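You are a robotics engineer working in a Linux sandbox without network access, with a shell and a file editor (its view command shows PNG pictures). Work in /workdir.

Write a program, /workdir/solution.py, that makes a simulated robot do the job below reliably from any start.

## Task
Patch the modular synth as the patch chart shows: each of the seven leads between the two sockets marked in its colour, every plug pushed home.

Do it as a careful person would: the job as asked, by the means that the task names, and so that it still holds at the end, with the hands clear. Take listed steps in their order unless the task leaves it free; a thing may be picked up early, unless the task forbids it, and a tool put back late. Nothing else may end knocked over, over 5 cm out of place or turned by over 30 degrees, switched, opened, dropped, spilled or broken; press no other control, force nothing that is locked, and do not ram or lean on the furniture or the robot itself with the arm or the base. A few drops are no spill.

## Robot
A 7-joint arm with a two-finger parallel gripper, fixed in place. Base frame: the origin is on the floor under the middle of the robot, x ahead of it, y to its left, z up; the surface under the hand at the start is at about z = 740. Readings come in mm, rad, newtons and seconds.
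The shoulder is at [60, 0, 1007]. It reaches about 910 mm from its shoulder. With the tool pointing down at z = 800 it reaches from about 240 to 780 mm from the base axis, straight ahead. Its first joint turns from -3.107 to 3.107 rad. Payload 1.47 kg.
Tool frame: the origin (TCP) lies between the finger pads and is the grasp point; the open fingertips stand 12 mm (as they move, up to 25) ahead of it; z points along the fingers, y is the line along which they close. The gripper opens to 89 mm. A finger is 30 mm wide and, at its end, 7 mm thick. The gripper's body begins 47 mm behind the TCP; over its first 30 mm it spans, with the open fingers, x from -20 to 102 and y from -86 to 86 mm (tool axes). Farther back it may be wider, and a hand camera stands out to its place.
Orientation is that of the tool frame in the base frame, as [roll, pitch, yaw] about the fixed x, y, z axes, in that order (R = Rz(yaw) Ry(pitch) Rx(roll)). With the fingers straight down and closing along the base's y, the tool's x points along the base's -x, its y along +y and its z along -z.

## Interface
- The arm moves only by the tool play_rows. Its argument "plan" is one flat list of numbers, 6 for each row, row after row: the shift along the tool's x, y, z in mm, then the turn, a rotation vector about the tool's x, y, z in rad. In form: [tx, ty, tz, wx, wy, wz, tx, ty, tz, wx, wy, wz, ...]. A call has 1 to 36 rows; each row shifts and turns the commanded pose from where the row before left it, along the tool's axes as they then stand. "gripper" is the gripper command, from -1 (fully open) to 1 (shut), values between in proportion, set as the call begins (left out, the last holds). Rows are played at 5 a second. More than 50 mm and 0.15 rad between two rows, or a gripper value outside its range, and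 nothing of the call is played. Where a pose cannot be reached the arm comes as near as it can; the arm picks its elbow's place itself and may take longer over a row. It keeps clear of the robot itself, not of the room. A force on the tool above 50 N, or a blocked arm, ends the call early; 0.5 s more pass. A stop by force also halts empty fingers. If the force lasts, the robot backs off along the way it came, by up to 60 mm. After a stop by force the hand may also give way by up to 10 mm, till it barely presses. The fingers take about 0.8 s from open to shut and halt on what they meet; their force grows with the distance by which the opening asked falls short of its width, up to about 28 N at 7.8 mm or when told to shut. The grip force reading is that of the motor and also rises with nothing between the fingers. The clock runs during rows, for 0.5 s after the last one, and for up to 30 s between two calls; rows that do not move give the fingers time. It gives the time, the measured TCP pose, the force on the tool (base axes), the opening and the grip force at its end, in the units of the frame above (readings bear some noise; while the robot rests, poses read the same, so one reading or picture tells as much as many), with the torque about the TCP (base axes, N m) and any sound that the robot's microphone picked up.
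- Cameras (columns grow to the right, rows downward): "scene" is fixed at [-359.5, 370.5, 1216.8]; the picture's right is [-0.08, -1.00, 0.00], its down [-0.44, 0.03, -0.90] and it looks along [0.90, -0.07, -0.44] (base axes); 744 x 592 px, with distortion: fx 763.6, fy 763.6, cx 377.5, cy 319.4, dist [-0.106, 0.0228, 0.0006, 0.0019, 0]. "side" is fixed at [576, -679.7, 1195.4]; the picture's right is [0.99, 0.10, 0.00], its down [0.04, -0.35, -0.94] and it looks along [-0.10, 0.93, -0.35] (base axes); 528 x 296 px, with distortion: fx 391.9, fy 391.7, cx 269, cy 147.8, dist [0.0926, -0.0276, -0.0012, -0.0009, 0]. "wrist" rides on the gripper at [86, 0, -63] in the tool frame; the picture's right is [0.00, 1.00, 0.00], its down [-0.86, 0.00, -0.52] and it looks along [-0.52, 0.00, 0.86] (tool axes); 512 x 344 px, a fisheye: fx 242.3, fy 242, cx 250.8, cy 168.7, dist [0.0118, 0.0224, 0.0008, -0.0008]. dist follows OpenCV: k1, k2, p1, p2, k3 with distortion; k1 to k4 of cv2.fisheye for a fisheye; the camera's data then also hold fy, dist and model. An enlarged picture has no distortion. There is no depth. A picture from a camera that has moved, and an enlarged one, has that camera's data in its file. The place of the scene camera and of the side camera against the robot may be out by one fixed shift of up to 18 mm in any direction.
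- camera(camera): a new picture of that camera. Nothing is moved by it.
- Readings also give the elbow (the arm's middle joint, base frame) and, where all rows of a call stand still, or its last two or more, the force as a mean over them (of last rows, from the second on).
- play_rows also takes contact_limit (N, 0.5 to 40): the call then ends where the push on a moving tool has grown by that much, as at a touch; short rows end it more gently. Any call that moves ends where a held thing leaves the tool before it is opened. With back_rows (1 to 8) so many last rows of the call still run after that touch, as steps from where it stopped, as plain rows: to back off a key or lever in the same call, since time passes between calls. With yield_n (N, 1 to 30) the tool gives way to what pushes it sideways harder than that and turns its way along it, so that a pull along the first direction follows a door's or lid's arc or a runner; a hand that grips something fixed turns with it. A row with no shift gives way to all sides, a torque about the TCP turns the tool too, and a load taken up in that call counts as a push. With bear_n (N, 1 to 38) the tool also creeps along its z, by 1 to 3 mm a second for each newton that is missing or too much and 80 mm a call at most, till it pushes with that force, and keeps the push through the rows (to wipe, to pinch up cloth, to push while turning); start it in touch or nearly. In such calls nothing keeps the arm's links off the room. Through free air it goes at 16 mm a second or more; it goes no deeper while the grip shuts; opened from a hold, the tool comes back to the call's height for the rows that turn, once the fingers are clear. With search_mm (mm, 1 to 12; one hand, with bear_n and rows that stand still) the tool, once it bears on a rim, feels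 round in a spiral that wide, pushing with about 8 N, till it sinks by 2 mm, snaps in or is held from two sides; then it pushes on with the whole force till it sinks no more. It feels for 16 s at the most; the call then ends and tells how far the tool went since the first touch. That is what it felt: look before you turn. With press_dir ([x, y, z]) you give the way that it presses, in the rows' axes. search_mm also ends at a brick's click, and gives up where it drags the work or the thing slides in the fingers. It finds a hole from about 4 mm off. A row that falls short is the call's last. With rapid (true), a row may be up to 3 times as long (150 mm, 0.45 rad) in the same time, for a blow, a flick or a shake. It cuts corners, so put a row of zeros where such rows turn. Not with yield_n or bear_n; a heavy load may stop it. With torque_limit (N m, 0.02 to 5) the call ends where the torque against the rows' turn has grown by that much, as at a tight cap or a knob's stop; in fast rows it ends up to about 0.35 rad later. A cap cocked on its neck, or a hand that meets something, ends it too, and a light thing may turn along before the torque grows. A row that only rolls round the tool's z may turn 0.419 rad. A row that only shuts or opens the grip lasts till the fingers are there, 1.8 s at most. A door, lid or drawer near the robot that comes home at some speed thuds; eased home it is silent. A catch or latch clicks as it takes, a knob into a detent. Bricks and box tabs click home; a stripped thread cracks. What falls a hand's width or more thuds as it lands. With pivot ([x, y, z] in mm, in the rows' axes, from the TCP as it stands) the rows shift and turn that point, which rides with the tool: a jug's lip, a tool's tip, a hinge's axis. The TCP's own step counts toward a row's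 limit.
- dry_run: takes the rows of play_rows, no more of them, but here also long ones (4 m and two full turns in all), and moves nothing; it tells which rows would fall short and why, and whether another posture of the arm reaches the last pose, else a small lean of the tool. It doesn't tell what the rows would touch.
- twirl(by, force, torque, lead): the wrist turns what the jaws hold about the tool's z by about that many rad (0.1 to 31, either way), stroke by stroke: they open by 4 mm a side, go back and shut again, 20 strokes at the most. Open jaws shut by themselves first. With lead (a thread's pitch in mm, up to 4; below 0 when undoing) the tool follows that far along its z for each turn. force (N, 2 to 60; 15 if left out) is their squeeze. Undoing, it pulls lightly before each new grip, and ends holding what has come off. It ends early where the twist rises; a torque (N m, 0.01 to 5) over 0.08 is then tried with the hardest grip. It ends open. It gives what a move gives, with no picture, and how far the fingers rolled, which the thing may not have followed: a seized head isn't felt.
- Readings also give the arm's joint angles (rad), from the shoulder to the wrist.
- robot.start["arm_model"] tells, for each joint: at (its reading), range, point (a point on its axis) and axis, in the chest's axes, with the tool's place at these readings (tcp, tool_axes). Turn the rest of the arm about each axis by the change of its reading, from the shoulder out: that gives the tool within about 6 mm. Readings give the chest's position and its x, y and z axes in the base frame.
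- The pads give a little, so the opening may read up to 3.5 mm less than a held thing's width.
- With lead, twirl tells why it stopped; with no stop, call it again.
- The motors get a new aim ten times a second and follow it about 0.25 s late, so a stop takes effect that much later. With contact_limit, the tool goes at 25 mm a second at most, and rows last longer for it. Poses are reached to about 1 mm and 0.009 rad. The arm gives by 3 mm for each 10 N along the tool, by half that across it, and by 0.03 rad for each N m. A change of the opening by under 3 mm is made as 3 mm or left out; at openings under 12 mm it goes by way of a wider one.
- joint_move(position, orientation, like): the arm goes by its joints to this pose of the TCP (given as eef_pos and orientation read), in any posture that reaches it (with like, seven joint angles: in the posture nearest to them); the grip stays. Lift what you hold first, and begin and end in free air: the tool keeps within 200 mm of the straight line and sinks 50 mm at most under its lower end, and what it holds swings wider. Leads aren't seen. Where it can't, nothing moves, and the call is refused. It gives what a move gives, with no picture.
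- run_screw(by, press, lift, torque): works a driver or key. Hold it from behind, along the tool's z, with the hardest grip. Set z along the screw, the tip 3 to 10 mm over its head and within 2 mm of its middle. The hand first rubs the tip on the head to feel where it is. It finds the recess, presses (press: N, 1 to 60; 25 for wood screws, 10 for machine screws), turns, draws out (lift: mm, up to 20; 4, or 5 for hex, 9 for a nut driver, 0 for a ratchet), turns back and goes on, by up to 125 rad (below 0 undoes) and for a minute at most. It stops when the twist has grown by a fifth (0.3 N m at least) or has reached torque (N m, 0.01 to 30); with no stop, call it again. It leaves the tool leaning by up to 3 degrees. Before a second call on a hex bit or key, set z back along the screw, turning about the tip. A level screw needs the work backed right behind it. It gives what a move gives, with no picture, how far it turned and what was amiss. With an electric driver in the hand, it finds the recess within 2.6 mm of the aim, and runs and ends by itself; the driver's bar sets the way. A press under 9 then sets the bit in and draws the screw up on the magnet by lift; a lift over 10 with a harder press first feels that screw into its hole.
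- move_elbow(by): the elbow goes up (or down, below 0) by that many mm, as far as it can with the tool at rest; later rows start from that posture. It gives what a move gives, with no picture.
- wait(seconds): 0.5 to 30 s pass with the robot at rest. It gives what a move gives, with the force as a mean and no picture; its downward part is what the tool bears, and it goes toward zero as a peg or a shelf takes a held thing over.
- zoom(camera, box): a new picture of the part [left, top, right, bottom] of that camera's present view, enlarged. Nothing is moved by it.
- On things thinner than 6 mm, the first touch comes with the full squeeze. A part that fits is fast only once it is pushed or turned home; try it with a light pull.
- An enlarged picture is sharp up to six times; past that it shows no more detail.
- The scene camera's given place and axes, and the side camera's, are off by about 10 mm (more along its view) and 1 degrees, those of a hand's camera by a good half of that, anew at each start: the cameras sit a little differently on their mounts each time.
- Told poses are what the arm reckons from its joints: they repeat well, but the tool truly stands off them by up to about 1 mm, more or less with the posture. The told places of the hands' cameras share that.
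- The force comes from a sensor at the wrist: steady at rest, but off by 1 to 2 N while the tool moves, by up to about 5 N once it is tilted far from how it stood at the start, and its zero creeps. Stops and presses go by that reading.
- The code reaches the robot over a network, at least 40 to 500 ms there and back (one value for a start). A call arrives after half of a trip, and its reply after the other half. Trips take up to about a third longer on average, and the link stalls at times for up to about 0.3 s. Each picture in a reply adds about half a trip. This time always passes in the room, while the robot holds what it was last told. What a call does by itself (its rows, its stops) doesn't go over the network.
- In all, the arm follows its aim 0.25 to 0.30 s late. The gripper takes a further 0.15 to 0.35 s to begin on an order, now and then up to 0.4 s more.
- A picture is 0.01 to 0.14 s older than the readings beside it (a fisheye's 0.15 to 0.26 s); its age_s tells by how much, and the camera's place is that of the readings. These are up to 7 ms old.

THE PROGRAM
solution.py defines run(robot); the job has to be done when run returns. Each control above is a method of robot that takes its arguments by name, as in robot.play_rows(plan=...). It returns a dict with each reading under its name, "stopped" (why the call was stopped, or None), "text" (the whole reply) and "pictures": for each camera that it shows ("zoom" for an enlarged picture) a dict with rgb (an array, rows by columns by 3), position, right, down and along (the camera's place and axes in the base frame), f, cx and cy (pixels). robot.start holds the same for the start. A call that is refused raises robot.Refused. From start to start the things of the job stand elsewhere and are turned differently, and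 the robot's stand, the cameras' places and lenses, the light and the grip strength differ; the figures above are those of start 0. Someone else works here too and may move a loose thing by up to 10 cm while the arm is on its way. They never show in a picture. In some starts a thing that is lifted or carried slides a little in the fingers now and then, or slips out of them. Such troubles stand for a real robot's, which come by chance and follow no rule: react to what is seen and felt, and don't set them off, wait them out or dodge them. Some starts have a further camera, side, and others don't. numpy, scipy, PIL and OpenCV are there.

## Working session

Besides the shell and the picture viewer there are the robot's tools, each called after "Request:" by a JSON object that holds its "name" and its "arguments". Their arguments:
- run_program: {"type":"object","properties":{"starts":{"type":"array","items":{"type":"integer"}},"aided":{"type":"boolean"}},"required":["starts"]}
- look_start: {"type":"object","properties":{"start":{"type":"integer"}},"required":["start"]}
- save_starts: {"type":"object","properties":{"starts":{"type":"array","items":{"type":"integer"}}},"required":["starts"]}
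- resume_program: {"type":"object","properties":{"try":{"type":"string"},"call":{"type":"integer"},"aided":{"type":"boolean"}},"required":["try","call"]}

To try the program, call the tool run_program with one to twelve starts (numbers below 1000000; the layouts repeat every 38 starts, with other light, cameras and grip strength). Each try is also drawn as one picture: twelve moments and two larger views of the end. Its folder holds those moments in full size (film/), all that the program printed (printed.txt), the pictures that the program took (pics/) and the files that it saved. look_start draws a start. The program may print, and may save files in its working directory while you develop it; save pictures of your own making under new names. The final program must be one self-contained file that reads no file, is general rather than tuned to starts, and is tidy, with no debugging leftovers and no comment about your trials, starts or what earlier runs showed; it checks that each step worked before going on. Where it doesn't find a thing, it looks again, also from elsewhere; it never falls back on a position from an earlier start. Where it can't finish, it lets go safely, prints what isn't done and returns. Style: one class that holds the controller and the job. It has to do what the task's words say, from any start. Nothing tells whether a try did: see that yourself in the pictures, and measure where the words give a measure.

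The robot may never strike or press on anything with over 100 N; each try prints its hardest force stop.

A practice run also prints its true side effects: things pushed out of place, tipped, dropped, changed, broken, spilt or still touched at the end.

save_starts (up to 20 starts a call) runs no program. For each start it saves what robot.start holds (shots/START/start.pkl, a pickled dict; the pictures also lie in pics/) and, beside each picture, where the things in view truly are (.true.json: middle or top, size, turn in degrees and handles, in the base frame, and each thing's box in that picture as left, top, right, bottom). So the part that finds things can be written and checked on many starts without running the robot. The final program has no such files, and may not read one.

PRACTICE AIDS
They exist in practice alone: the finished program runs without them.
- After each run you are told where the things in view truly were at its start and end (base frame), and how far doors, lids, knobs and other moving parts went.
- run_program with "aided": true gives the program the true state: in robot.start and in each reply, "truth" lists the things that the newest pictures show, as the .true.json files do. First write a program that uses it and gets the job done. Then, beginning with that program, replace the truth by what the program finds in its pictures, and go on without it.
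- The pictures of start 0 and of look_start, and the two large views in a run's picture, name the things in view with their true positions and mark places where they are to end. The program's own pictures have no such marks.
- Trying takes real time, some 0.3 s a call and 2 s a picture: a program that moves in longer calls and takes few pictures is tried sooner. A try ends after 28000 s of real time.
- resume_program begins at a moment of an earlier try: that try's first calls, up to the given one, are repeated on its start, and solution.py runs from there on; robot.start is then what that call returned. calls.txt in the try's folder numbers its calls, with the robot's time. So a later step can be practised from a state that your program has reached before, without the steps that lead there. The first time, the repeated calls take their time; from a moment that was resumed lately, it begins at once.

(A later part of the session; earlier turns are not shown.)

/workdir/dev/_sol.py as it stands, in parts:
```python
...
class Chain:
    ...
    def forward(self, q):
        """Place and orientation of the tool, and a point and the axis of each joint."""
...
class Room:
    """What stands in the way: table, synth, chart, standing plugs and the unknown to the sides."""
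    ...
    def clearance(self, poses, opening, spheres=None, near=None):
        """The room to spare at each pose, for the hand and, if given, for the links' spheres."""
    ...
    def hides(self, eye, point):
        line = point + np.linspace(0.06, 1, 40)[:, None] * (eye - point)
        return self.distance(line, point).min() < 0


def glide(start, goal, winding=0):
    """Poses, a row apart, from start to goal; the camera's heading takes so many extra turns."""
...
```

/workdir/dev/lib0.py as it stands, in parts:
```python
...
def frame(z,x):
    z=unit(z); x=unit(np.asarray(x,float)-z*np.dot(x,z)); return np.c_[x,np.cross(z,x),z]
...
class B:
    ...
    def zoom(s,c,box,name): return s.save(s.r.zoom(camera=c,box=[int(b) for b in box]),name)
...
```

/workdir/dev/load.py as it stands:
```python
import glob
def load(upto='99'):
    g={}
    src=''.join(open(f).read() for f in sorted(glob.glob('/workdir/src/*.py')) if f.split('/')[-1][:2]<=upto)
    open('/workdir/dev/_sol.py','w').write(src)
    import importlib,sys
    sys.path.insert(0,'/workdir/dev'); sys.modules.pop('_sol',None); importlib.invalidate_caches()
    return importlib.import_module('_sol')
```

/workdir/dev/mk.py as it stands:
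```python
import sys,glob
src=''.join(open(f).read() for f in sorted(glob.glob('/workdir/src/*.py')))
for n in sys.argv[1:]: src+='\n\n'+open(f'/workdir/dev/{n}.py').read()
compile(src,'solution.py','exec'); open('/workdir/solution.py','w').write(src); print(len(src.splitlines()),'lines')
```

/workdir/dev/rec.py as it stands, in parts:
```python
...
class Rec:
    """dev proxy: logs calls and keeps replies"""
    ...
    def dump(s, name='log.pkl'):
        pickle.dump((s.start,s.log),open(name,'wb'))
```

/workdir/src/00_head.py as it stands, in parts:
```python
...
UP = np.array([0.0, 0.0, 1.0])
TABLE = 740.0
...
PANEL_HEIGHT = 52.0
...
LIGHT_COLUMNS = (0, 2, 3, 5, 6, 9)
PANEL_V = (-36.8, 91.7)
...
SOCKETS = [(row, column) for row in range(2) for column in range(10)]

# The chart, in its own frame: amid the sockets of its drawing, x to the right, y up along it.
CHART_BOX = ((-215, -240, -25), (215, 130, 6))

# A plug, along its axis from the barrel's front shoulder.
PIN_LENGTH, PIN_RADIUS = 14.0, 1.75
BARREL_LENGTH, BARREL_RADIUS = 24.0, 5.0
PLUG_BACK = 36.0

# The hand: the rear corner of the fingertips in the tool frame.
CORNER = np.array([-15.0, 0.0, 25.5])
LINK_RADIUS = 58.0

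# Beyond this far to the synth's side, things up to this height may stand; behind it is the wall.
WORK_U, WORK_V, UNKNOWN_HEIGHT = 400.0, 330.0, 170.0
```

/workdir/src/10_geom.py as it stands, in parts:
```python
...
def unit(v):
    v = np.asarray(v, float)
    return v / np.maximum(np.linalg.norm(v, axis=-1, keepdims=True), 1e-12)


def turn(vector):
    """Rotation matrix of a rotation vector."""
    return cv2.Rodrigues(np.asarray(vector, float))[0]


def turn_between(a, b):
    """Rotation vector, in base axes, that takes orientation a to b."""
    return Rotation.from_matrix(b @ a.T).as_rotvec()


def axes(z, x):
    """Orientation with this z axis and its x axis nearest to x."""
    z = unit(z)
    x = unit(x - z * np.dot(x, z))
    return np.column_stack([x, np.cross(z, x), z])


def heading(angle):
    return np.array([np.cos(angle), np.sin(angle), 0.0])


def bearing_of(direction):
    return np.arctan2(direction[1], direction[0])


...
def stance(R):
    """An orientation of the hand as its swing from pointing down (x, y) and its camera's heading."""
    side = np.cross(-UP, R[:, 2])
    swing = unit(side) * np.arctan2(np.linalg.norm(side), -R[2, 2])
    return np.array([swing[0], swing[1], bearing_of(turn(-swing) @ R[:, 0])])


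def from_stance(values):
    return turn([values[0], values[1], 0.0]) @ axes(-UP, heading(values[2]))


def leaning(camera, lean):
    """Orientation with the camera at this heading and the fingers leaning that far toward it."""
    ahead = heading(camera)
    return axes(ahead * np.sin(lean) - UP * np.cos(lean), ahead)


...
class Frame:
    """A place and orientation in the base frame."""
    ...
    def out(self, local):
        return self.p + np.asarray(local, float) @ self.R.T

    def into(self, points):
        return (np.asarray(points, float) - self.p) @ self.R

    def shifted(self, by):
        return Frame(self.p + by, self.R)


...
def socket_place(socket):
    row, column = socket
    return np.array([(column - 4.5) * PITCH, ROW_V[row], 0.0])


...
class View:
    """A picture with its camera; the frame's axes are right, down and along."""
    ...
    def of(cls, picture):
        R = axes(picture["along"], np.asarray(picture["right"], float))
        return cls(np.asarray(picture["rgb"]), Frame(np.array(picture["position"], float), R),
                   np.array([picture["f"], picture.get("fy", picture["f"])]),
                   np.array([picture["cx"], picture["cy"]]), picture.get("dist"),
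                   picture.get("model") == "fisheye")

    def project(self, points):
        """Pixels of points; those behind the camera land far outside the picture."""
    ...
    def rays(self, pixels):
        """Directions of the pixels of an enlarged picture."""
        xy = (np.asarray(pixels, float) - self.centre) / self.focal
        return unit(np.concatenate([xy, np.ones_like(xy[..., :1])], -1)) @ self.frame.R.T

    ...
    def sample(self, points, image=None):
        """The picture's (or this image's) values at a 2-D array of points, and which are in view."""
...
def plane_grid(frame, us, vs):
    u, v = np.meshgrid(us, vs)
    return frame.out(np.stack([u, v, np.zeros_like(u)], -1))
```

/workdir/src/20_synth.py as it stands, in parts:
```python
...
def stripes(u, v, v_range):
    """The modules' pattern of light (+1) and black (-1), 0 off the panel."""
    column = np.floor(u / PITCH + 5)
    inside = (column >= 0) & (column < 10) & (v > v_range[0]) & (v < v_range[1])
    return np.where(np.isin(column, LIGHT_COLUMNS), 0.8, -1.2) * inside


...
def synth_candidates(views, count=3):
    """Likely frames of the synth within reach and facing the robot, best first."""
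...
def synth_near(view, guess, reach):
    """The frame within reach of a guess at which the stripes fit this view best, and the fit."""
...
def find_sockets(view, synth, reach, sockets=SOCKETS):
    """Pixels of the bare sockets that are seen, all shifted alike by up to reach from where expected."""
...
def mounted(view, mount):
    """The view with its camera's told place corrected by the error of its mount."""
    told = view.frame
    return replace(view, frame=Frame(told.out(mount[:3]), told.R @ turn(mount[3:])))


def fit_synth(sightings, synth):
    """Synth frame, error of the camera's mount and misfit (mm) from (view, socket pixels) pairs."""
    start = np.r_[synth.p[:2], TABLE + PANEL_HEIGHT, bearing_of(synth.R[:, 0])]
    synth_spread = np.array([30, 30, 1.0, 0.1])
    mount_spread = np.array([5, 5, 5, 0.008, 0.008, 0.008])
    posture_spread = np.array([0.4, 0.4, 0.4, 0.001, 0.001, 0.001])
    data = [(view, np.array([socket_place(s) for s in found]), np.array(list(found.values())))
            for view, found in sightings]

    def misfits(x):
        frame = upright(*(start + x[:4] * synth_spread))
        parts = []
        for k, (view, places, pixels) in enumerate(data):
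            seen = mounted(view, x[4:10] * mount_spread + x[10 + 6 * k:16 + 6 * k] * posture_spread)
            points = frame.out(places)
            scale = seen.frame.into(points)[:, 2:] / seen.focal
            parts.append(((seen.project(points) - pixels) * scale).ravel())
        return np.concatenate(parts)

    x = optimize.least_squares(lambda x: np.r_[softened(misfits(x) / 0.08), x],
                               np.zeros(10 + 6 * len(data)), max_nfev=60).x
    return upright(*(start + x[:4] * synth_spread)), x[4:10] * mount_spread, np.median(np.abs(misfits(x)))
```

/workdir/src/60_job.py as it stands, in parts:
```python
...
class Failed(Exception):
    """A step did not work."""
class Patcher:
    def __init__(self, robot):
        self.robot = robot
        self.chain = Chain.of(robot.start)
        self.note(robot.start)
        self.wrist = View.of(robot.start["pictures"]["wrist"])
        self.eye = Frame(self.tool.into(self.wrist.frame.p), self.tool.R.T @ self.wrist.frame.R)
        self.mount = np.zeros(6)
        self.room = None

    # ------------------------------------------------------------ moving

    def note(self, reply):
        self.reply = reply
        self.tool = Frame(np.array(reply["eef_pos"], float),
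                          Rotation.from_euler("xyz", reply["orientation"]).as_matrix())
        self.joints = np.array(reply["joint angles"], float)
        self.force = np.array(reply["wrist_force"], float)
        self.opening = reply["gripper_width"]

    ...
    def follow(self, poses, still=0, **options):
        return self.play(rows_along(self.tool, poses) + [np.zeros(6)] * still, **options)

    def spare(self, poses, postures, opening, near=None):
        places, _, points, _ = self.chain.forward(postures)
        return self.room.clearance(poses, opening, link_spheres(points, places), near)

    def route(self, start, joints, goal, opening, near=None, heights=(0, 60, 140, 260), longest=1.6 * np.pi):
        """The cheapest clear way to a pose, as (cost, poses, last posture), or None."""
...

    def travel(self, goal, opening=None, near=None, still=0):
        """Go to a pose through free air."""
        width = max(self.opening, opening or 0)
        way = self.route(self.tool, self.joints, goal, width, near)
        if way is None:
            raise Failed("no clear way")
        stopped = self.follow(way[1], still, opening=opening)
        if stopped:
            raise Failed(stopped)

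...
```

View /workdir/dev/out/m.png

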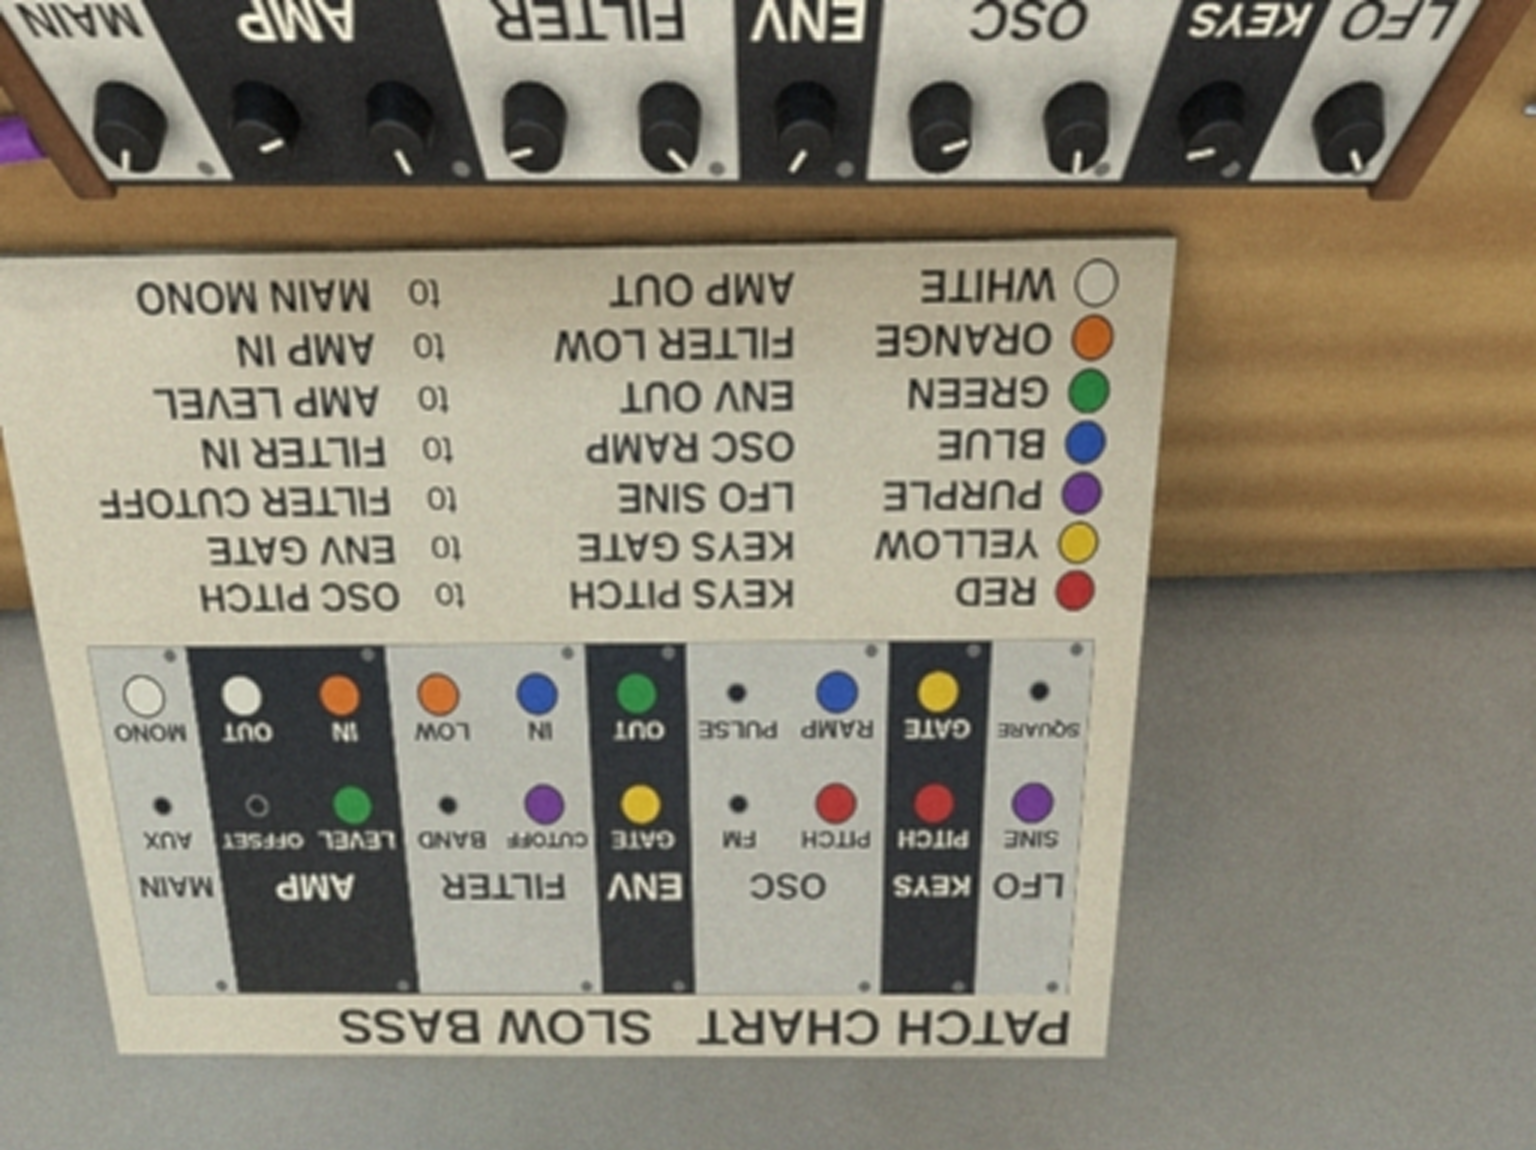

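```bash
cd /workdir; cat > dev/t_ch0.py <<'EOF'
import sys,pickle,json,time; sys.path.insert(0,'dev'); sys.dont_write_bytecode=True
from load import load; S=load(); import numpy as np, cv2
np.set_printoptions(precision=2, suppress=True, linewidth=200)
cal=pickle.load(open('dev/cal12.pkl','rb')); s=12
st,log=pickle.load(open(f'runs/012_start{s}/log.pkl','rb'))
V=[S.mounted(S.View.of(r['pictures']['zoom']),cal[s][2]) for n,name,k,r in log if name=='zoom']; v=V[1]
syn=S.Frame(*cal[s][:2])
px={(0,0):(1039,691),(0,1):(938,692),(0,2):(837,692),(0,3):(737,692),(0,4):(636,693),(0,5):(537,694),(0,6):(438,694),(0,7):(339,695),(0,8):(241,695),(0,9):(143,696),(1,0):(1032,803),(1,1):(934,803),(1,2):(835,804),(1,3):(738,804),(1,4):(640,804),(1,5):(544,804),(1,7):(352,805),(1,9):(162,806)}
O=[S.socket_place(k) for k in px]+[[-175,-36.8,0],[175,-36.8,0],[175,91.7,0],[-175,91.7,0]]
P=(np.array(list(px.values())+[(1094,640),(87,647),(149,993),(1069,993)])+0.5)/3-0.5
K=np.array([[v.focal[0],0,v.centre[0]],[0,v.focal[1],v.centre[1]],[0,0,1]])
ok,r,t=cv2.solvePnP(np.array(O,float),P,K,None); R=v.frame.R@cv2.Rodrigues(r)[0]; ch=S.Frame(v.frame.out(t.ravel()),R)
print(syn.into(ch.p),ch.p,syn.R.T@R,np.degrees(np.arcsin(R[2,2])),np.abs(v.project(ch.out(O))-P).max())
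for q in ((1177,237),(1105,1057),(120,1053),(0,258)):
    d=v.rays((np.array(q)+.5)/3-.5); X=v.frame.p+d*((ch.p-v.frame.p)@R[:,2])/(d@R[:,2]); print(ch.into(X),X[2],v.frame.p[2])
EOF
python3 dev/t_ch0.py
```

```text
[ 54.91 209.59 117.31] [ 616.85 -215.81  909.62] [[ 1.   -0.01  0.02]
 [ 0.02  0.5  -0.86]
 [ 0.    0.86  0.5 ]] 30.319665902669282 0.6465269290893616
[-190.93 -156.12    0.  ] 774.7268318352127 1069.4112882901954
[-191.18  116.95    0.  ] 1010.4531593736408 1069.4112882901954
[190.69 116.51   0.  ] 1010.3117222411997 1069.4112882901954
[ 180.23 -156.     -0.  ] 775.0633283625509 1069.4112882901954
```

```bash
cd /workdir; python3 - <<'EOF'
s=open('/workdir/src/00_head.py').read()
s=s.replace('''# The chart, in its own frame: amid the sockets of its drawing, x to the right, y up along it.
CHART_BOX = ((-215, -240, -25), (215, 130, 6))
''','''# The chart, in its own frame: amid the sockets of its drawing, x to the right, y up along it.
CHART_SCALE, CHART_HEIGHT, CHART_LEAN = 1.114, 151.5, np.radians(30)
CHART_BOX = ((-216, -178, -12), (216, 134, 3))

# Colours of the leads, as shares of the light modules' red, green and blue.
COLOURS = {"red": (1.05, 0.18, 0.17), "yellow": (1.2, 0.98, 0.15), "purple": (0.66, 0.24, 0.92),
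           "blue": (0.15, 0.35, 0.98), "green": (0.17, 0.7, 0.32), "orange": (1.25, 0.6, 0.16),
           "white": (1.2, 1.2, 1.15)}
''')
open('/workdir/src/00_head.py','w').write(s)
EOF
cat > src/25_chart.py <<'EOF'


# ---------------------------------------------------------------- reading the chart

def chart_frame(synth, u, v, yaw, height=CHART_HEIGHT, lean=CHART_LEAN):
    right = turn(UP * yaw) @ synth.R[:, 0]
    return Frame(synth.out([u, v, height - PANEL_HEIGHT]),
                 axes(np.cross(right, UP) * np.cos(lean) + UP * np.sin(lean), right))


def find_chart(view, synth):
    """The frame of the chart behind the synth, and how well its drawing fits (up to 1)."""
    grey = cv2.GaussianBlur(np.log(view.rgb.astype(np.float32).mean(-1) + 20), (0, 0), 1.2)
    cell = 4.0
    us, vs, wide = np.arange(-184, 185, cell), np.arange(-48, 97, cell), np.arange(-520, 521, cell)
    drawing = np.minimum(stripes(*np.meshgrid(us, vs), PANEL_V), 0).astype(np.float32)
    best = -1, None
    for yaw in np.radians(np.arange(-36, 37, 4)):
        for v in np.arange(150, 360, 12):
            frame = chart_frame(synth, 0, v, yaw)
            strip = view.sample(plane_grid(frame, wide * CHART_SCALE, vs * CHART_SCALE), grey)[0]
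            fits = cv2.matchTemplate(strip, drawing, cv2.TM_CCOEFF_NORMED)[0]
            along = (wide[fits.argmax()] - us[0]) * CHART_SCALE
            if fits.max() > best[0]:
                best = fits.max(), (along * np.cos(yaw), v + along * np.sin(yaw), yaw, CHART_HEIGHT, CHART_LEAN)

    def misfit(x):
        frame = chart_frame(synth, *(best[1] + x * [8, 8, 0.04, 5, 0.03]))
        seen = view.sample(plane_grid(frame, us * CHART_SCALE, vs * CHART_SCALE), grey)[0]
        return 0.002 * (x[3:] ** 2).sum() - np.corrcoef(seen.ravel(), drawing.ravel())[0, 1]

    fit = optimize.minimize(misfit, np.zeros(5), method="Nelder-Mead",
                            options={"initial_simplex": np.vstack([np.zeros(5), np.eye(5)]), "xatol": 0.03})
    return chart_frame(synth, *(best[1] + fit.x * [8, 8, 0.04, 5, 0.03])), -fit.fun


def patch_colour(view, frame, place, half):
    span = np.linspace(-half, half, 7)
    values, valid = view.sample(plane_grid(Frame(frame.out(place), frame.R), span, span))
    return np.median(values.reshape(-1, 3), 0) if valid.all() else np.full(3, np.nan)


def light_grey(view, frame, scale=1.0):
    """The colour of the light modules, on the synth or on its drawing."""
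    places = [socket_place((0, column)) + [side, 0, 0] for column in LIGHT_COLUMNS for side in (-12, 12)]
    return np.nanmedian([patch_colour(view, frame, place * scale, 2) for place in places], 0)


def read_chart(view, chart):
    """The sockets marked in each colour."""
    grey = light_grey(view, chart, CHART_SCALE)
    marked = {}
    for socket in SOCKETS:
        colour = patch_colour(view, chart, socket_place(socket) * CHART_SCALE, 2) / grey
        if colour.max() > 0.5:
            name = max(COLOURS, key=lambda name: unit(COLOURS[name]) @ unit(colour))
            marked.setdefault(name, []).append(socket)
    return marked
EOF
cat > dev/t_ch.py <<'EOF'
import sys,pickle,json,time; sys.path.insert(0,'dev'); sys.dont_write_bytecode=True
from load import load; S=load(); import numpy as np, cv2
np.set_printoptions(precision=2, suppress=True, linewidth=200)
cal=pickle.load(open('dev/cal12.pkl','rb'))
for s in (1,9,12):
    st,log=pickle.load(open(f'runs/012_start{s}/log.pkl','rb'))
    V=[S.mounted(S.View.of(r['pictures']['zoom']),cal[s][2]) for n,name,k,r in log if name=='zoom']; v=V[1]
    syn=S.Frame(*cal[s][:2]); t=time.time()
    ch,f=S.find_chart(v,syn); print(syn.into(ch.p),ch.p[2]-740,np.degrees(S.bearing_of(syn.R.T@ch.R[:,0])),np.degrees(np.arcsin(ch.R[2,2])),f,time.time()-t)
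    print(S.read_chart(v,ch)); g=S.light_grey(v,ch,S.CHART_SCALE); print(g,S.light_grey(V[0],syn))
    print([S.patch_colour(v,ch,S.socket_place(k)*S.CHART_SCALE,2)/g for k in ((1,1),(1,4),(1,5),(0,5),(0,4),(0,6),(0,8),(0,9),(0,3),(1,8))])
EOF
python3 dev/t_ch.py
```

```text
[ 55.18 213.13 100.17] 152.46843896272264 2.0810085976161954 30.149547786762817 0.9160048479105931 0.7066335678100586
{'yellow': [(0, 1), (1, 4)], 'blue': [(0, 2), (0, 5)], 'green': [(0, 4), (1, 7)], 'orange': [(0, 6), (0, 7)], 'white': [(0, 8), (0, 9)], 'purple': [(1, 0), (1, 5)], 'red': [(1, 1), (1, 2)]}
[142.8  144.4  133.08] [172.82 168.63 145.87]
[array([0.95, 0.27, 0.26], dtype=float32), array([1.14, 0.97, 0.25], dtype=float32), array([0.61, 0.35, 0.83], dtype=float32), array([0.26, 0.46, 0.97], dtype=float32), array([0.26, 0.74, 0.39], dtype=float32), array([1.13, 0.61, 0.26], dtype=float32), array([1.15, 1.14, 1.12], dtype=float32), array([1.13, 1.13, 1.1 ], dtype=float32), array([0.21, 0.24, 0.27], dtype=float32), array([0.22, 0.24, 0.24], dtype=float32)]
[-95.13 217.66 100.31] 153.0575613819915 4.084939490896984 30.51998460745499 0.7319168069313213 0.6624622344970703
{'yellow': [(0, 1), (1, 4)], 'blue': [(0, 2), (0, 5)], 'green': [(0, 4), (1, 7)], 'orange': [(0, 6), (0, 7)], 'white': [(0, 8), (0, 9)], 'red': [(1, 1), (1, 2)], 'purple': [(1, 5)]}
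[178.75 189.39 195.43] [193.24 199.27 200.17]
[array([0.86, 0.24, 0.23]), array([1.14, 0.96, 0.23]), array([0.63, 0.34, 0.86]), array([0.24, 0.45, 0.96]), array([0.24, 0.71, 0.36]), array([1.17, 0.64, 0.26]), array([1.22, 1.21, 1.19]), array([1.22, 1.21, 1.19]), array([0.22, 0.24, 0.26]), array([0.36, 0.38, 0.4 ])]
[ 63.01 252.23 100.29] 152.59469892486152 0.815177970938098 30.345744222731405 0.9173836604336814 0.6237635612487793
{'yellow': [(0, 1), (1, 4)], 'blue': [(0, 2), (0, 5)], 'green': [(0, 4), (1, 7)], 'orange': [(0, 6), (0, 7)], 'white': [(0, 8), (0, 9)], 'purple': [(1, 0), (1, 5)], 'red': [(1, 1), (1, 2)]}
[179.74 180.42 168.76] [183.58 181.34 166.38]
[array([0.97, 0.31, 0.31], dtype=float32), array([1.16, 0.98, 0.28], dtype=float32), array([0.62, 0.36, 0.84], dtype=float32), array([0.28, 0.47, 0.97], dtype=float32), array([0.28, 0.76, 0.41], dtype=float32), array([1.13, 0.62, 0.28], dtype=float32), array([1.16, 1.14, 1.11], dtype=float32), array([1.15, 1.15, 1.12], dtype=float32), array([0.34, 0.35, 0.37], dtype=float32), array([0.32, 0.34, 0.35], dtype=float32)]
```

```bash
cd /workdir; sed -i 's/1.114, 151.5/1.114, 152.5/' src/00_head.py; python3 - <<'EOF'
s=open('/workdir/src/60_job.py').read()
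a=s.index('    def travel(self'); 
s=s[:a]+'''    def swing(self, goal, opening, near):
        """A way by the joints to the easiest posture at a pose: rows before, postures, rows after."""
        for rise in (0, 120, 220, 320):
            ends = [end.shifted((UP - 0.3 * unit(end.p * [1, 1, 0])) * max(0, TABLE + 60 + rise - end.p[2]))
                    for end in (self.tool, goal)]
            before, after = glide(self.tool, ends[0]), glide(ends[1], goal)
            first, strain = self.chain.follow([before], self.joints)
            last, last_strain = self.chain.postures([goal])
            last, back_strain = self.chain.follow([glide(goal, ends[1])], last[0])
            if not np.isfinite(strain + last_strain + back_strain):
                continue
            postures = np.linspace(first[0, -1], last[0, -1], 25)
            poses = [Frame(*pose) for pose in zip(*self.chain.forward(postures)[:2])]
            floor = min(self.room.clearance([self.tool, goal], opening, near=near).min() - 2, 10)
            if (self.spare(poses, postures, opening, near).min() > 25
                    and self.room.clearance(before + after, opening, near=near).min() > floor):
                places = np.array([pose.p for pose in poses])
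                bow = np.linalg.norm(places - np.linspace(places[0], places[-1], 25), axis=1).max()
                stops = [24] if bow < 60 else [12, 24] if bow < 200 else [8, 16, 24]
                return before, [(poses[k], postures[k]) for k in stops], after
        return None

    def is_at(self, goal):
        return (np.linalg.norm(self.tool.p - goal.p) < 6
                and np.linalg.norm(turn_between(self.tool.R, goal.R)) < 0.04)

    def travel(self, goal, opening=None, near=None, still=0):
        """Go to a pose through free air: by rows, or by the joints where that is easier."""
        width = max(self.opening, opening or 0)
        easiest = self.chain.postures([goal])[1][0]
        way = self.route(self.tool, self.joints, goal, width, near)
        for attempt in range(2):
            swing = None
            if way is None or (not self.holding and way[0] > easiest + 0.55):
                swing = self.swing(goal, width, near)
            if swing:
                before, stops, after = swing
                if np.linalg.norm(before[-1].p - self.tool.p) > 1:
                    self.follow(before)
                try:
                    for pose, posture in stops:
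                        self.note(self.robot.joint_move(
                            position=pose.p.tolist(), like=posture.tolist(),
                            orientation=Rotation.from_matrix(pose.R).as_euler("xyz").tolist()))
                    way = 0, glide(self.tool, goal)
                except self.robot.Refused:
                    way = self.route(self.tool, self.joints, goal, width, near)
            if way is None:
                break
            stopped = self.follow(way[1], still, opening=opening)
            if self.is_at(goal):
                return
            if stopped and "force" in stopped:
                raise Failed(stopped)
            way = None
        raise Failed("no clear way")

    # ------------------------------------------------------------ looking

    def eye_pose(self, target, distance, R, slant=0.3):
        """The pose with this orientation whose camera sees the target, past the fingertips."""
        return Frame(target - R @ (self.eye.p + distance * np.array([-np.sin(slant), 0, np.cos(slant)])), R)

    def picture(self, target, radius):
        """An enlarged picture of what lies within a radius of the target."""
        told = Frame(self.tool.out(self.eye.p), self.tool.R @ self.eye.R)
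        camera = mounted(replace(self.wrist, frame=told), self.mount)
        size = np.array(camera.rgb.shape[1::-1])
        middle = np.clip(camera.project(target), 20, size - 20)
        half = max(22.0, camera.focal[0] * np.arctan2(radius, np.linalg.norm(target - camera.frame.p)))
        reach = np.minimum([half, 0.7 * half], np.minimum(middle, size - middle))
        box = np.round(np.r_[middle - reach, middle + reach]).astype(int).tolist()
        return mounted(View.of(self.robot.zoom(camera="wrist", box=box)["pictures"]["zoom"]), self.mount)

    def view_from(self, pose, target, radius, opening=None):
        self.travel(pose, opening, near=target, still=2)
        return self.picture(target, radius)

    def look_at(self, target, distance, radius, unlike=(), opening=None):
        """Look down on a place from an easy pose that is unlike those of some earlier views."""
        outward = np.cross(-UP, unit(target * [1, 1, 0]))[:2]
        poses = [self.eye_pose(target, distance, from_stance(np.r_[outward * lean, camera]))
                 for camera in stance(self.tool.R)[2] + np.radians(np.arange(0, 360, 30))
                 for lean in (-0.2, 0.0, 0.25, 0.5)]
        postures, cost = self.chain.postures(poses)
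        cost[self.spare(poses, postures, max(self.opening, opening or 0), target) < 20] = np.inf
        for k, pose in enumerate(poses):
            eye = pose.out(self.eye.p)
            sight = unit(eye - target)
            cost[k] += (0.15 * np.abs(postures[k] - self.joints).max() + 2 * (1 - sight[2])
                        + 3 * self.room.hides(eye, target + UP * 8)
                        + sum(3 * max(0, 1 - np.linalg.norm(sight - unit(view.frame.p - target)) / 0.45)
                              for view in unlike))
        for k in np.argsort(cost)[:4]:
            if np.isfinite(cost[k]):
                try:
                    return self.view_from(poses[k], target, radius, opening)
                except Failed:
                    continue
        raise Failed("no pose to look from")

    # ------------------------------------------------------------ learning the scene

    def front_pose(self, target, distance, side, lean, slant):
        """A pose that sees the target from in front of the synth, turned so far to the side."""
        camera = bearing_of(-self.room.synth.R[:, 1]) + np.radians(side)
        return self.eye_pose(target, distance, leaning(camera, np.radians(lean)), slant)

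    def sight_synth(self, view, reach):
        """Add the sockets in a view to the sightings, and fit synth and camera to all of these."""
        found = find_sockets(view, self.room.synth, reach)
        if len(found) < 6:
            return False
        sightings = self.sightings + [(unmounted(view, self.mount), found)]
        synth, mount, misfit = fit_synth(sightings, self.room.synth)
        if misfit > 0.12:
            return False
        self.sightings, self.room.synth, self.mount = sightings, synth, mount
        return True

    def find_synth(self):
        """Find the synth in the pictures at hand, then by looking around, and fit it coarsely."""
        pictures = self.robot.start["pictures"]
        views = [View.of(pictures[name]) for name in ("scene", "wrist")]
        for bearing in (None, 0.0, 0.8, -0.8):
            if bearing is not None:
                self.travel(Frame(450 * heading(bearing) + UP * (TABLE + 380), leaning(bearing + 1.5, 0)))
                views = [View.of(self.robot.camera(camera=name)["pictures"][name]) for name in ("scene", "wrist")]
            for guess in synth_candidates(views, 2):
                self.room = Room(guess, chart_frame(guess, 0, 215, 0), self.chain.points[0])
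                try:
                    view = self.view_from(self.front_pose(guess.p, 340, 60, -5, 0.3), guess.p, 240, OPEN)
                except Failed:
                    continue
                self.room.synth = synth_near(view, guess, 60)[0]
                self.sightings = []
                if self.sight_synth(view, 12):
                    self.grey = light_grey(view, self.room.synth)
                    return
        raise Failed("the synth was not found")

    def read_patch(self):
        """Find the chart and read which two sockets each colour joins."""
        self.room.chart = chart_frame(self.room.synth, 0, 215, 0)
        for side, distance in ((15, 420), (0, 400), (-20, 380), (25, 380)):
            target = self.room.chart.p
            try:
                view = self.view_from(self.front_pose(target, distance, side, -42, 0.42), target, 310)
            except Failed:
                continue
            chart, fit = find_chart(view, self.room.synth)
            if fit > 0.55:
                self.room.chart = chart
                marked = read_chart(view, chart)
                if fit > 0.75 and len(marked) == len(COLOURS) and all(len(pair) == 2 for pair in marked.values()):
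                    return marked
        raise Failed("the chart could not be read")

    def calibrate(self):
        """Look at the sockets from poses like those of the work, to learn how the camera sits."""
        for u, distance, side, lean in ((-90, 170, -10, -30), (0, 190, 0, -35), (90, 170, 20, -30),
                                        (40, 230, 90, 25), (-40, 230, -90, 25)):
            target = self.room.synth.out([u, 0, 0])
            try:
                view = self.view_from(self.front_pose(target, distance, side, lean, 0.42), target, 0.62 * distance)
            except Failed:
                continue
            self.sight_synth(view, 25 if len(self.sightings) < 3 else 8)
        if len(self.sightings) < 4:
            raise Failed("the sockets could not be measured")
'''
s=s.replace("        self.room = None\n","        self.room = None\n        self.sightings = []\n        self.grey = None\n        self.holding = None\n")
open('/workdir/src/60_job.py','w').write(s)
s=open('/workdir/src/20_synth.py').read()
s=s.replace('''def fit_synth(''','''def unmounted(view, mount):
    R = view.frame.R @ turn(-mount[3:])
    return replace(view, frame=Frame(view.frame.p - R @ mount[:3], R))


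def fit_synth(''')
open('/workdir/src/20_synth.py','w').write(s)
s=open('/workdir/src/00_head.py').read()
s=s.replace("LINK_RADIUS = 58.0\n","LINK_RADIUS = 58.0\nOPEN = 89.0\n")
open('/workdir/src/00_head.py','w').write(s)
EOF
cat > dev/e5.py <<'EOF'
def run(robot):
    rb=Rec(robot); j=Patcher(rb); keep={'views':[]}
    def K(v,tag): keep['views'].append((tag,v,rb.truth,j.tool)); return v
    try:
        j.find_synth(); print('SYN',j.room.synth.p,j.mount,j.grey)
        print(j.read_patch(), j.room.synth.into(j.room.chart.p))
        j.calibrate(); print('SYN',j.room.synth.p,j.mount*[1,1,1,57,57,57],len(j.sightings))
        syn=j.room.synth
        for u,v in ((-290,-10),(0,-170),(290,-10)):
            T=syn.out([u,v,-47])
            try: K(j.look_at(T,400,290),'survey')
            except Failed as e: print('FAILED',e)
        plugs=[t for _,_,tr,_ in keep['views'] for t in tr if t['name'].endswith('plug')]
        for name in ('orange','yellow','white','red'):
            ps=sorted([t for t in plugs if t['name'].startswith(name)],key=lambda t:np.hypot(*t['centre'][:2]))
            if not ps: print('no',name); continue
            t=ps[0]; c=np.array(t['centre']); yaw=np.radians(t['yaw']); a=np.array([np.sin(yaw),-np.cos(yaw),0])
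            try:
                K(j.look_at(c,280,170,opening=22),'mid '+name)
                R=leaning(bearing_of(a),0); g=Frame(c-6.5*a+UP*(55-4)-R@CORNER,R)
                K(j.view_from(g,c,50),'close '+name)
            except Failed as e: print('FAILED',name,e)
    except Failed as e: print('FAILED',e)
    finally:
        pk=lambda v:dict(rgb=v.rgb,p=v.frame.p,R=v.frame.R,focal=v.focal,centre=v.centre)
        pickle.dump(dict(views=[(tag,pk(v),tr,(tl.p,tl.R)) for tag,v,tr,tl in keep['views']],grey=j.grey,synth=(j.room.synth.p,j.room.synth.R),chart=(j.room.chart.p,j.room.chart.R),mount=j.mount),open('data.pkl','wb'))
        rb.dump()
EOF
python3 dev/mk.py rec e5
```

```text
863 lines
```

Request:
{"name": "run_program", "arguments": {"starts": [1,5,8,9,12,13,16,19,22,23,24,27], "aided": true}}

```text
start 1: the program ran to its end; ended at 61 s after 30 calls; force stops 0; side effects: none; picture: runs/013_start1/film.png
truly, at the start (base frame, mm): red patch lead middle [328.0, 577.0, 744.0]; red patch plug middle [381.0, 492.0, 745.0], turned -138.0 degrees; red patch plug middle [408.0, 523.0, 745.0], turned -50.0 degrees; yellow patch lead middle [671.0, -27.0, 742.0]; yellow patch plug middle [603.0, 46.0, 745.0], turned -148.0 degrees; yellow patch plug middle [641.0, 68.0, 745.0], turned -147.0 degrees; purple patch lead middle [867.0, 93.0, 742.0]; purple patch plug middle [790.0, 156.0, 745.0], turned -140.0 degrees; purple patch plug middle [825.0, 183.0, 745.0], turned -139.0 degrees; blue patch lead middle [307.0, 375.0, 742.0]; blue patch plug middle [372.0, 300.0, 745.0], turned -124.0 degrees; blue patch plug middle [398.0, 335.0, 745.0], turned -124.0 degrees; green patch lead middle [374.0, 606.0, 744.0]; green patch plug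 middle [451.0, 551.0, 745.0], turned -109.0 degrees; green patch plug middle [476.0, 585.0, 745.0], turned -131.0 degrees; orange patch lead middle [794.0, 31.0, 742.0]
truly, at the end (base frame, mm): red patch lead middle [328.0, 577.0, 744.0]; red patch plug middle [381.0, 492.0, 745.0], turned -138.0 degrees; red patch plug middle [408.0, 523.0, 745.0], turned -50.0 degrees; yellow patch lead middle [671.0, -27.0, 742.0]; yellow patch plug middle [603.0, 46.0, 745.0], turned -148.0 degrees; yellow patch plug middle [641.0, 68.0, 745.0], turned -147.0 degrees; purple patch lead middle [867.0, 93.0, 742.0]; purple patch plug middle [790.0, 156.0, 745.0], turned -140.0 degrees; purple patch plug middle [825.0, 183.0, 745.0], turned -139.0 degrees; blue patch lead middle [307.0, 375.0, 742.0]; blue patch plug middle [372.0, 300.0, 745.0], turned -124.0 degrees; blue patch plug middle [398.0, 335.0, 745.0], turned -124.0 degrees; green patch lead middle [374.0, 606.0, 744.0]; green patch plug middle [451.0, 551.0, 745.0], turned -109.0 degrees; green patch plug middle [476.0, 585.0, 745.0], turned -131.0 degrees; orange patch lead middle [794.0, 31.0, 742.0]
 8), (0, 9)], 'purple': [(1, 0), (1, 5)], 'red': [(1, 1), (1, 2)]} [ 62.52 212.98 105.92]
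   [7 t=18.5 rt=18] play_rows 8 {} p=[492.5, 382.8, 879.6] F=[-0.1, -0.2, 0.1] w=88.9 q=[1.3, 0.3, -0.6, 2.2, 0.3, 0.1, 3.1]   
   [8] zoom {'camera': 'wrist', 'box': [123, 41, 381, 221]} 
   [9 t=21.1 rt=22] play_rows 4 {} p=[544.7, 311.0, 886.6] F=[0.2, 0.1, 0.1] w=88.9 q=[0.7, 0.2, -0.1, 2.2, 0.9, 0.1, 2.1]   
   [10] zoom {'camera': 'wrist', 'box': [130, 27, 403, 217]} 
   [11 t=23.8 rt=24] play_rows 6 {} p=[635.1, 259.7, 879.3] F=[0.2, 0.0, 0.2] w=88.9 q=[0.5, 0.4, -0.2, 1.8, 0.8, 0.6, 1.7]   
   [12] zoom {'camera': 'wrist', 'box': [132, 25, 405, 216]} 
   [13 t=28.1 rt=28] play_rows 13 {} p=[568.8, 343.9, 927.4] F=[0.3, -0.2, 0.0] w=88.9 q=[1.0, 0.5, -0.3, 1.5, -0.3, 1.1, 1.6]   
   [14] zoom {'camera': 'wrist', 'box': [117, 46, 378, 229]} 
   [15 t=35.5 rt=34] play_rows 27 {} p=[590.4, 319.3, 926.1] F=[-0.2, 0.1, 0.3] w=88.9 q=[0.1, 0.7, 0.4, 1.2, 0.1, 1.4, -1.9]   
   [16] zoom {'camera': 'wrist', 'box': [120, 50, 379, 231]} 
SYN [578.75 327.1  790.37] [  2.63  -0.74 -12.08   0.03   0.21  -0.34] 5
   [17 t=39.2 rt=37] play_rows 10 {} p=[312.4, 492.2, 1057.3] F=[0.5, -0.1, 0.2] w=88.9 q=[0.5, 0.1, 0.6, 1.8, -0.1, 1.1, -0.7]   
   [18] zoom {'camera': 'wrist', 'box': [102, 9, 399, 217]} 
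   [19 t=42.6 rt=40] play_rows 10 {} p=[409.8, 196.4, 1060.1] F=[-0.2, 0.0, 0.0] w=88.9 q=[0.2, -0.5, 0.3, 2.3, 0.1, 1.1, -0.4]   
   [20] zoom {'camera': 'wrist', 'box': [100, 9, 397, 217]} 
   [21 t=45.6 rt=42] play_rows 8 {} p=[653.3, 99.7, 1038.6] F=[0.0, 0.0, 0.1] w=88.9 q=[0.0, 0.1, 0.2, 1.9, -0.0, 0.6, -0.1]   
   [22] zoom {'camera': 'wrist', 'box': [99, 7, 397, 216]} 
no orange
   [23 t=48.2 rt=44] play_rows 6 {'gripper': 0.51} p=[550.1, 41.9, 942.4] F=[-0.2, -0.1, 0.2] w=21.7 q=[-0.0, -0.1, 0.1, 2.3, 0.0, 0.7, -0.2]   
   [24] zoom {'camera': 'wrist', 'box': [122, 24, 377, 203]} 
   [25 t=53.0 rt=47] play_rows 16 {} p=[598.6, 53.4, 820.7] F=[-0.2, 0.0, 0.2] w=21.7 q=[-0.1, 0.4, 0.3, 1.9, -0.2, 0.8, -1.9]   
   [26] zoom {'camera': 'wrist', 'box': [182, 135, 313, 227]} 
no white
   [27 t=57.0 rt=50] play_rows 13 {'gripper': 0.51} p=[351.0, 449.9, 941.5] F=[0.0, 0.2, 0.0] w=21.7 q=[0.4, 0.1, 0.6, 2.1, -0.1, 0.7, -0.5]   
   [28] zoom {'camera': 'wrist', 'box': [119, 23, 375, 203]} 
   [29 t=60.0 rt=52] play_rows 8 {} p=[374.8, 498.3, 821.4] F=[0.4, 0.0, 0.4] w=21.7 q=[0.5, 0.7, 0.6, 1.7, -0.4, 0.9, -1.0]   
   [30] zoom {'camera': 'wrist', 'box': [182, 135, 313, 227]}

start 5: the program ran to its end; ended at 53 s after 29 calls; force stops 0; side effects: none; picture: runs/013_start5/film.png
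truly, at the start (base frame, mm): red patch lead middle [517.0, 242.0, 742.0]; red patch plug middle [484.0, 148.0, 745.0], turned 177.0 degrees; red patch plug middle [528.0, 143.0, 745.0], turned 176.0 degrees; yellow patch lead middle [297.0, -313.0, 742.0]; yellow patch plug middle [313.0, -214.0, 745.0], turned 160.0 degrees; yellow patch plug middle [354.0, -231.0, 745.0], turned 161.0 degrees; purple patch lead middle [523.0, -513.0, 744.0]; purple patch plug middle [538.0, -415.0, 745.0], turned -111.0 degrees; purple patch plug middle [572.0, -429.0, 745.0], turned 163.0 degrees; blue patch lead middle [367.0, 52.0, 742.0]; blue patch plug middle [351.0, -33.0, 745.0], turned 167.0 degrees; blue patch plug middle [393.0, -46.0, 745.0], turned 160.0 degrees; green patch lead middle [592.0, 229.0, 742.0]; green patch plug middle [598.0, 130.0, 745.0], turned -161.0 degrees; green patch plug middle [640.0, 142.0, 745.0], turned -161.0 degrees; orange patch lead middle [478.0, -487.0, 743.0]
truly, at the end (base frame, mm): red patch lead middle [517.0, 242.0, 742.0]; red patch plug middle [484.0, 148.0, 745.0], turned 177.0 degrees; red patch plug middle [528.0, 143.0, 745.0], turned 176.0 degrees; yellow patch lead middle [297.0, -313.0, 742.0]; yellow patch plug middle [313.0, -214.0, 745.0], turned 160.0 degrees; yellow patch plug middle [354.0, -231.0, 745.0], turned 161.0 degrees; purple patch lead middle [523.0, -513.0, 744.0]; purple patch plug middle [538.0, -415.0, 745.0], turned -111.0 degrees; purple patch plug middle [572.0, -429.0, 745.0], turned 163.0 degrees; blue patch lead middle [367.0, 52.0, 742.0]; blue patch plug middle [351.0, -33.0, 745.0], turned 167.0 degrees; blue patch plug middle [393.0, -46.0, 745.0], turned 160.0 degrees; green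 patch lead middle [592.0, 229.0, 742.0]; green patch plug middle [598.0, 130.0, 745.0], turned -161.0 degrees; green patch plug middle [640.0, 142.0, 745.0], turned -161.0 degrees; orange patch lead middle [478.0, -487.0, 743.0]
  [7 t=14.9 rt=19] play_rows 5 {} p=[415.8, -152.3, 887.0] F=[0.0, 0.1, -0.1] w=88.8 q=[-0.5, -0.4, 0.1, 2.8, 1.2, 0.3, 1.7]   
   [8] zoom {'camera': 'wrist', 'box': [124, 40, 399, 232]} 
   [9 t=17.5 rt=22] play_rows 6 {} p=[443.0, -253.2, 880.2] F=[-0.1, -0.1, 0.0] w=88.8 q=[-0.7, -0.0, -0.1, 2.4, 0.8, 0.7, 1.4]   
   [10] zoom {'camera': 'wrist', 'box': [126, 41, 400, 232]} 
   [11 t=21.5 rt=25] play_rows 13 {} p=[471.1, -135.0, 929.1] F=[-0.3, -0.3, 0.1] w=88.8 q=[-0.5, -0.1, 0.4, 2.3, -0.5, 0.9, 1.7]   
   [12] zoom {'camera': 'wrist', 'box': [124, 40, 396, 230]} 
   [13 t=28.6 rt=29] play_rows 27 {} p=[470.7, -167.0, 928.2] F=[0.0, -0.2, -0.2] w=88.8 q=[-0.6, 0.1, 0.0, 2.0, 0.4, 1.3, -2.3]   
   [14] zoom {'camera': 'wrist', 'box': [124, 41, 397, 231]} 
SYN [ 470.58 -151.41  793.11] [-7.44  0.79  3.73 -0.5  -0.08  0.03] 6
   [15 t=32.4 rt=32] play_rows 11 {} p=[490.7, 171.6, 1062.3] F=[-0.2, -0.4, 0.0] w=88.8 q=[-0.1, 0.1, 0.5, 1.6, -0.0, 1.6, -2.2]   
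   [16] zoom {'camera': 'wrist', 'box': [104, 0, 410, 213]} 
   [17 t=35.6 rt=34] play_rows 10 {} p=[359.4, -151.4, 1060.2] F=[0.0, -0.1, -0.1] w=88.8 q=[-0.6, -0.3, 0.1, 2.1, 0.0, 1.6, -2.1]   
   [18] zoom {'camera': 'wrist', 'box': [101, 0, 407, 213]} 
   [19 t=38.7 rt=37] play_rows 9 {} p=[464.0, -410.1, 1065.2] F=[0.0, 0.1, 0.0] w=88.8 q=[-0.7, 0.4, -0.1, 1.3, 0.0, 1.5, -2.4]   
   [20] zoom {'camera': 'wrist', 'box': [103, 0, 408, 214]} 
no orange
   [21 t=41.5 rt=39] play_rows 8 {'gripper': 0.51} p=[346.2, -240.9, 943.7] F=[0.0, -0.1, -0.2] w=22.0 q=[-0.6, -0.1, -0.1, 2.2, -0.0, 1.2, -2.3]   
   [22] zoom {'camera': 'wrist', 'box': [125, 13, 392, 200]} 
   [23 t=44.0 rt=41] play_rows 6 {} p=[315.3, -206.5, 821.4] F=[0.0, -0.2, 0.0] w=22.0 q=[-0.7, -0.2, 0.0, 2.7, 0.0, 0.6, -1.9]   
   [24] zoom {'camera': 'wrist', 'box': [192, 128, 334, 228]} 
no white
   [25 t=48.1 rt=43] play_rows 14 {'gripper': 0.51} p=[526.6, 158.4, 944.6] F=[-0.3, -0.2, -0.1] w=22.0 q=[-0.2, 0.3, 0.5, 1.8, -0.1, 1.3, -2.4]   
   [26] zoom {'camera': 'wrist', 'box': [124, 13, 391, 200]} 
   [27 t=50.9 rt=46] joint_move 0 {'position': [456.33, 147.41, 920.0], 'like': [0.35, -0.1, 0.0, 2.29, 0.0, 0.95, -1.16], 'orientation': [3.14, -0.0, 1.52]} p=[456.0, 147.1, 920.3] F=[0.1, -0.2, 0.1] w=22.0 q=[0.3, -0.1, 0.0, 2.3, 0.0, 0.9, -1.2]   
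   [28 t=52.7 rt=47] play_rows 5 {} p=[484.6, 156.7, 821.6] F=[-0.2, -0.2, 0.0] w=22.0 q=[0.3, 0.2, 0.0, 2.3, -0.0, 0.7, -1.2]   
   [29] zoom {'camera': 'wrist', 'box': [191, 129, 333, 228]}

start 8: the program ran to its end; ended at 47 s after 29 calls; force stops 0; side effects: none; picture: runs/013_start8/film.png
truly, at the start (base frame, mm): red patch lead middle [515.0, 183.0, 742.0]; red patch plug middle [482.0, 90.0, 745.0], turned 175.0 degrees; red patch plug middle [525.0, 85.0, 745.0], turned 175.0 degrees; yellow patch lead middle [317.0, -362.0, 742.0]; yellow patch plug middle [270.0, -274.0, 745.0], turned -162.0 degrees; yellow patch plug middle [313.0, -262.0, 745.0], turned -161.0 degrees; purple patch lead middle [511.0, -578.0, 743.0]; purple patch plug middle [521.0, -479.0, 745.0], turned -109.0 degrees; purple patch plug middle [563.0, -492.0, 745.0], turned -180.0 degrees; blue patch lead middle [374.0, 20.0, 742.0]; blue patch plug middle [319.0, -62.0, 745.0], turned 161.0 degrees; blue patch plug middle [360.0, -78.0, 745.0], turned 160.0 degrees; green patch lead middle [592.0, 182.0, 742.0]; green patch plug middle [593.0, 83.0, 745.0], turned -163.0 degrees; green patch plug middle [636.0, 93.0, 745.0], turned -163.0 degrees; orange patch lead middle [530.0, -508.0, 743.0]
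truly, at the end (base frame, mm): red patch lead middle [515.0, 183.0, 742.0]; red patch plug middle [482.0, 90.0, 745.0], turned 175.0 degrees; red patch plug middle [525.0, 85.0, 745.0], turned 175.0 degrees; yellow patch lead middle [317.0, -362.0, 742.0]; yellow patch plug middle [270.0, -274.0, 745.0], turned -162.0 degrees; yellow patch plug middle [313.0, -262.0, 745.0], turned -161.0 degrees; purple patch lead middle [511.0, -578.0, 743.0]; purple patch plug middle [521.0, -479.0, 745.0], turned -109.0 degrees; purple patch plug middle [563.0, -492.0, 745.0], turned -180.0 degrees; blue patch lead middle [374.0, 20.0, 742.0]; blue patch plug middle [319.0, -62.0, 745.0], turned 161.0 degrees; blue patch plug middle [360.0, -78.0, 745.0], turned 160.0 degrees; green patch lead middle [592.0, 182.0, 742.0]; green patch plug middle [593.0, 83.0, 745.0], turned -163.0 degrees; green patch plug middle [636.0, 93.0, 745.0], turned -163.0 degrees; orange patch lead middle [530.0, -508.0, 743.0]
, 233]} 
   [7 t=13.3 rt=18] play_rows 5 {} p=[417.4, -183.7, 887.1] F=[1.5, 0.3, -1.4] w=88.7 q=[-0.5, -0.3, 0.0, 2.8, 1.1, 0.3, 1.6]   
   [8] zoom {'camera': 'wrist', 'box': [112, 48, 380, 236]} 
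   [9 t=15.5 rt=20] play_rows 6 {} p=[443.9, -284.1, 880.3] F=[1.2, 0.2, -1.2] w=88.7 q=[-0.6, 0.1, -0.2, 2.3, 0.8, 0.7, 1.4]   
   [10] zoom {'camera': 'wrist', 'box': [112, 48, 379, 236]} 
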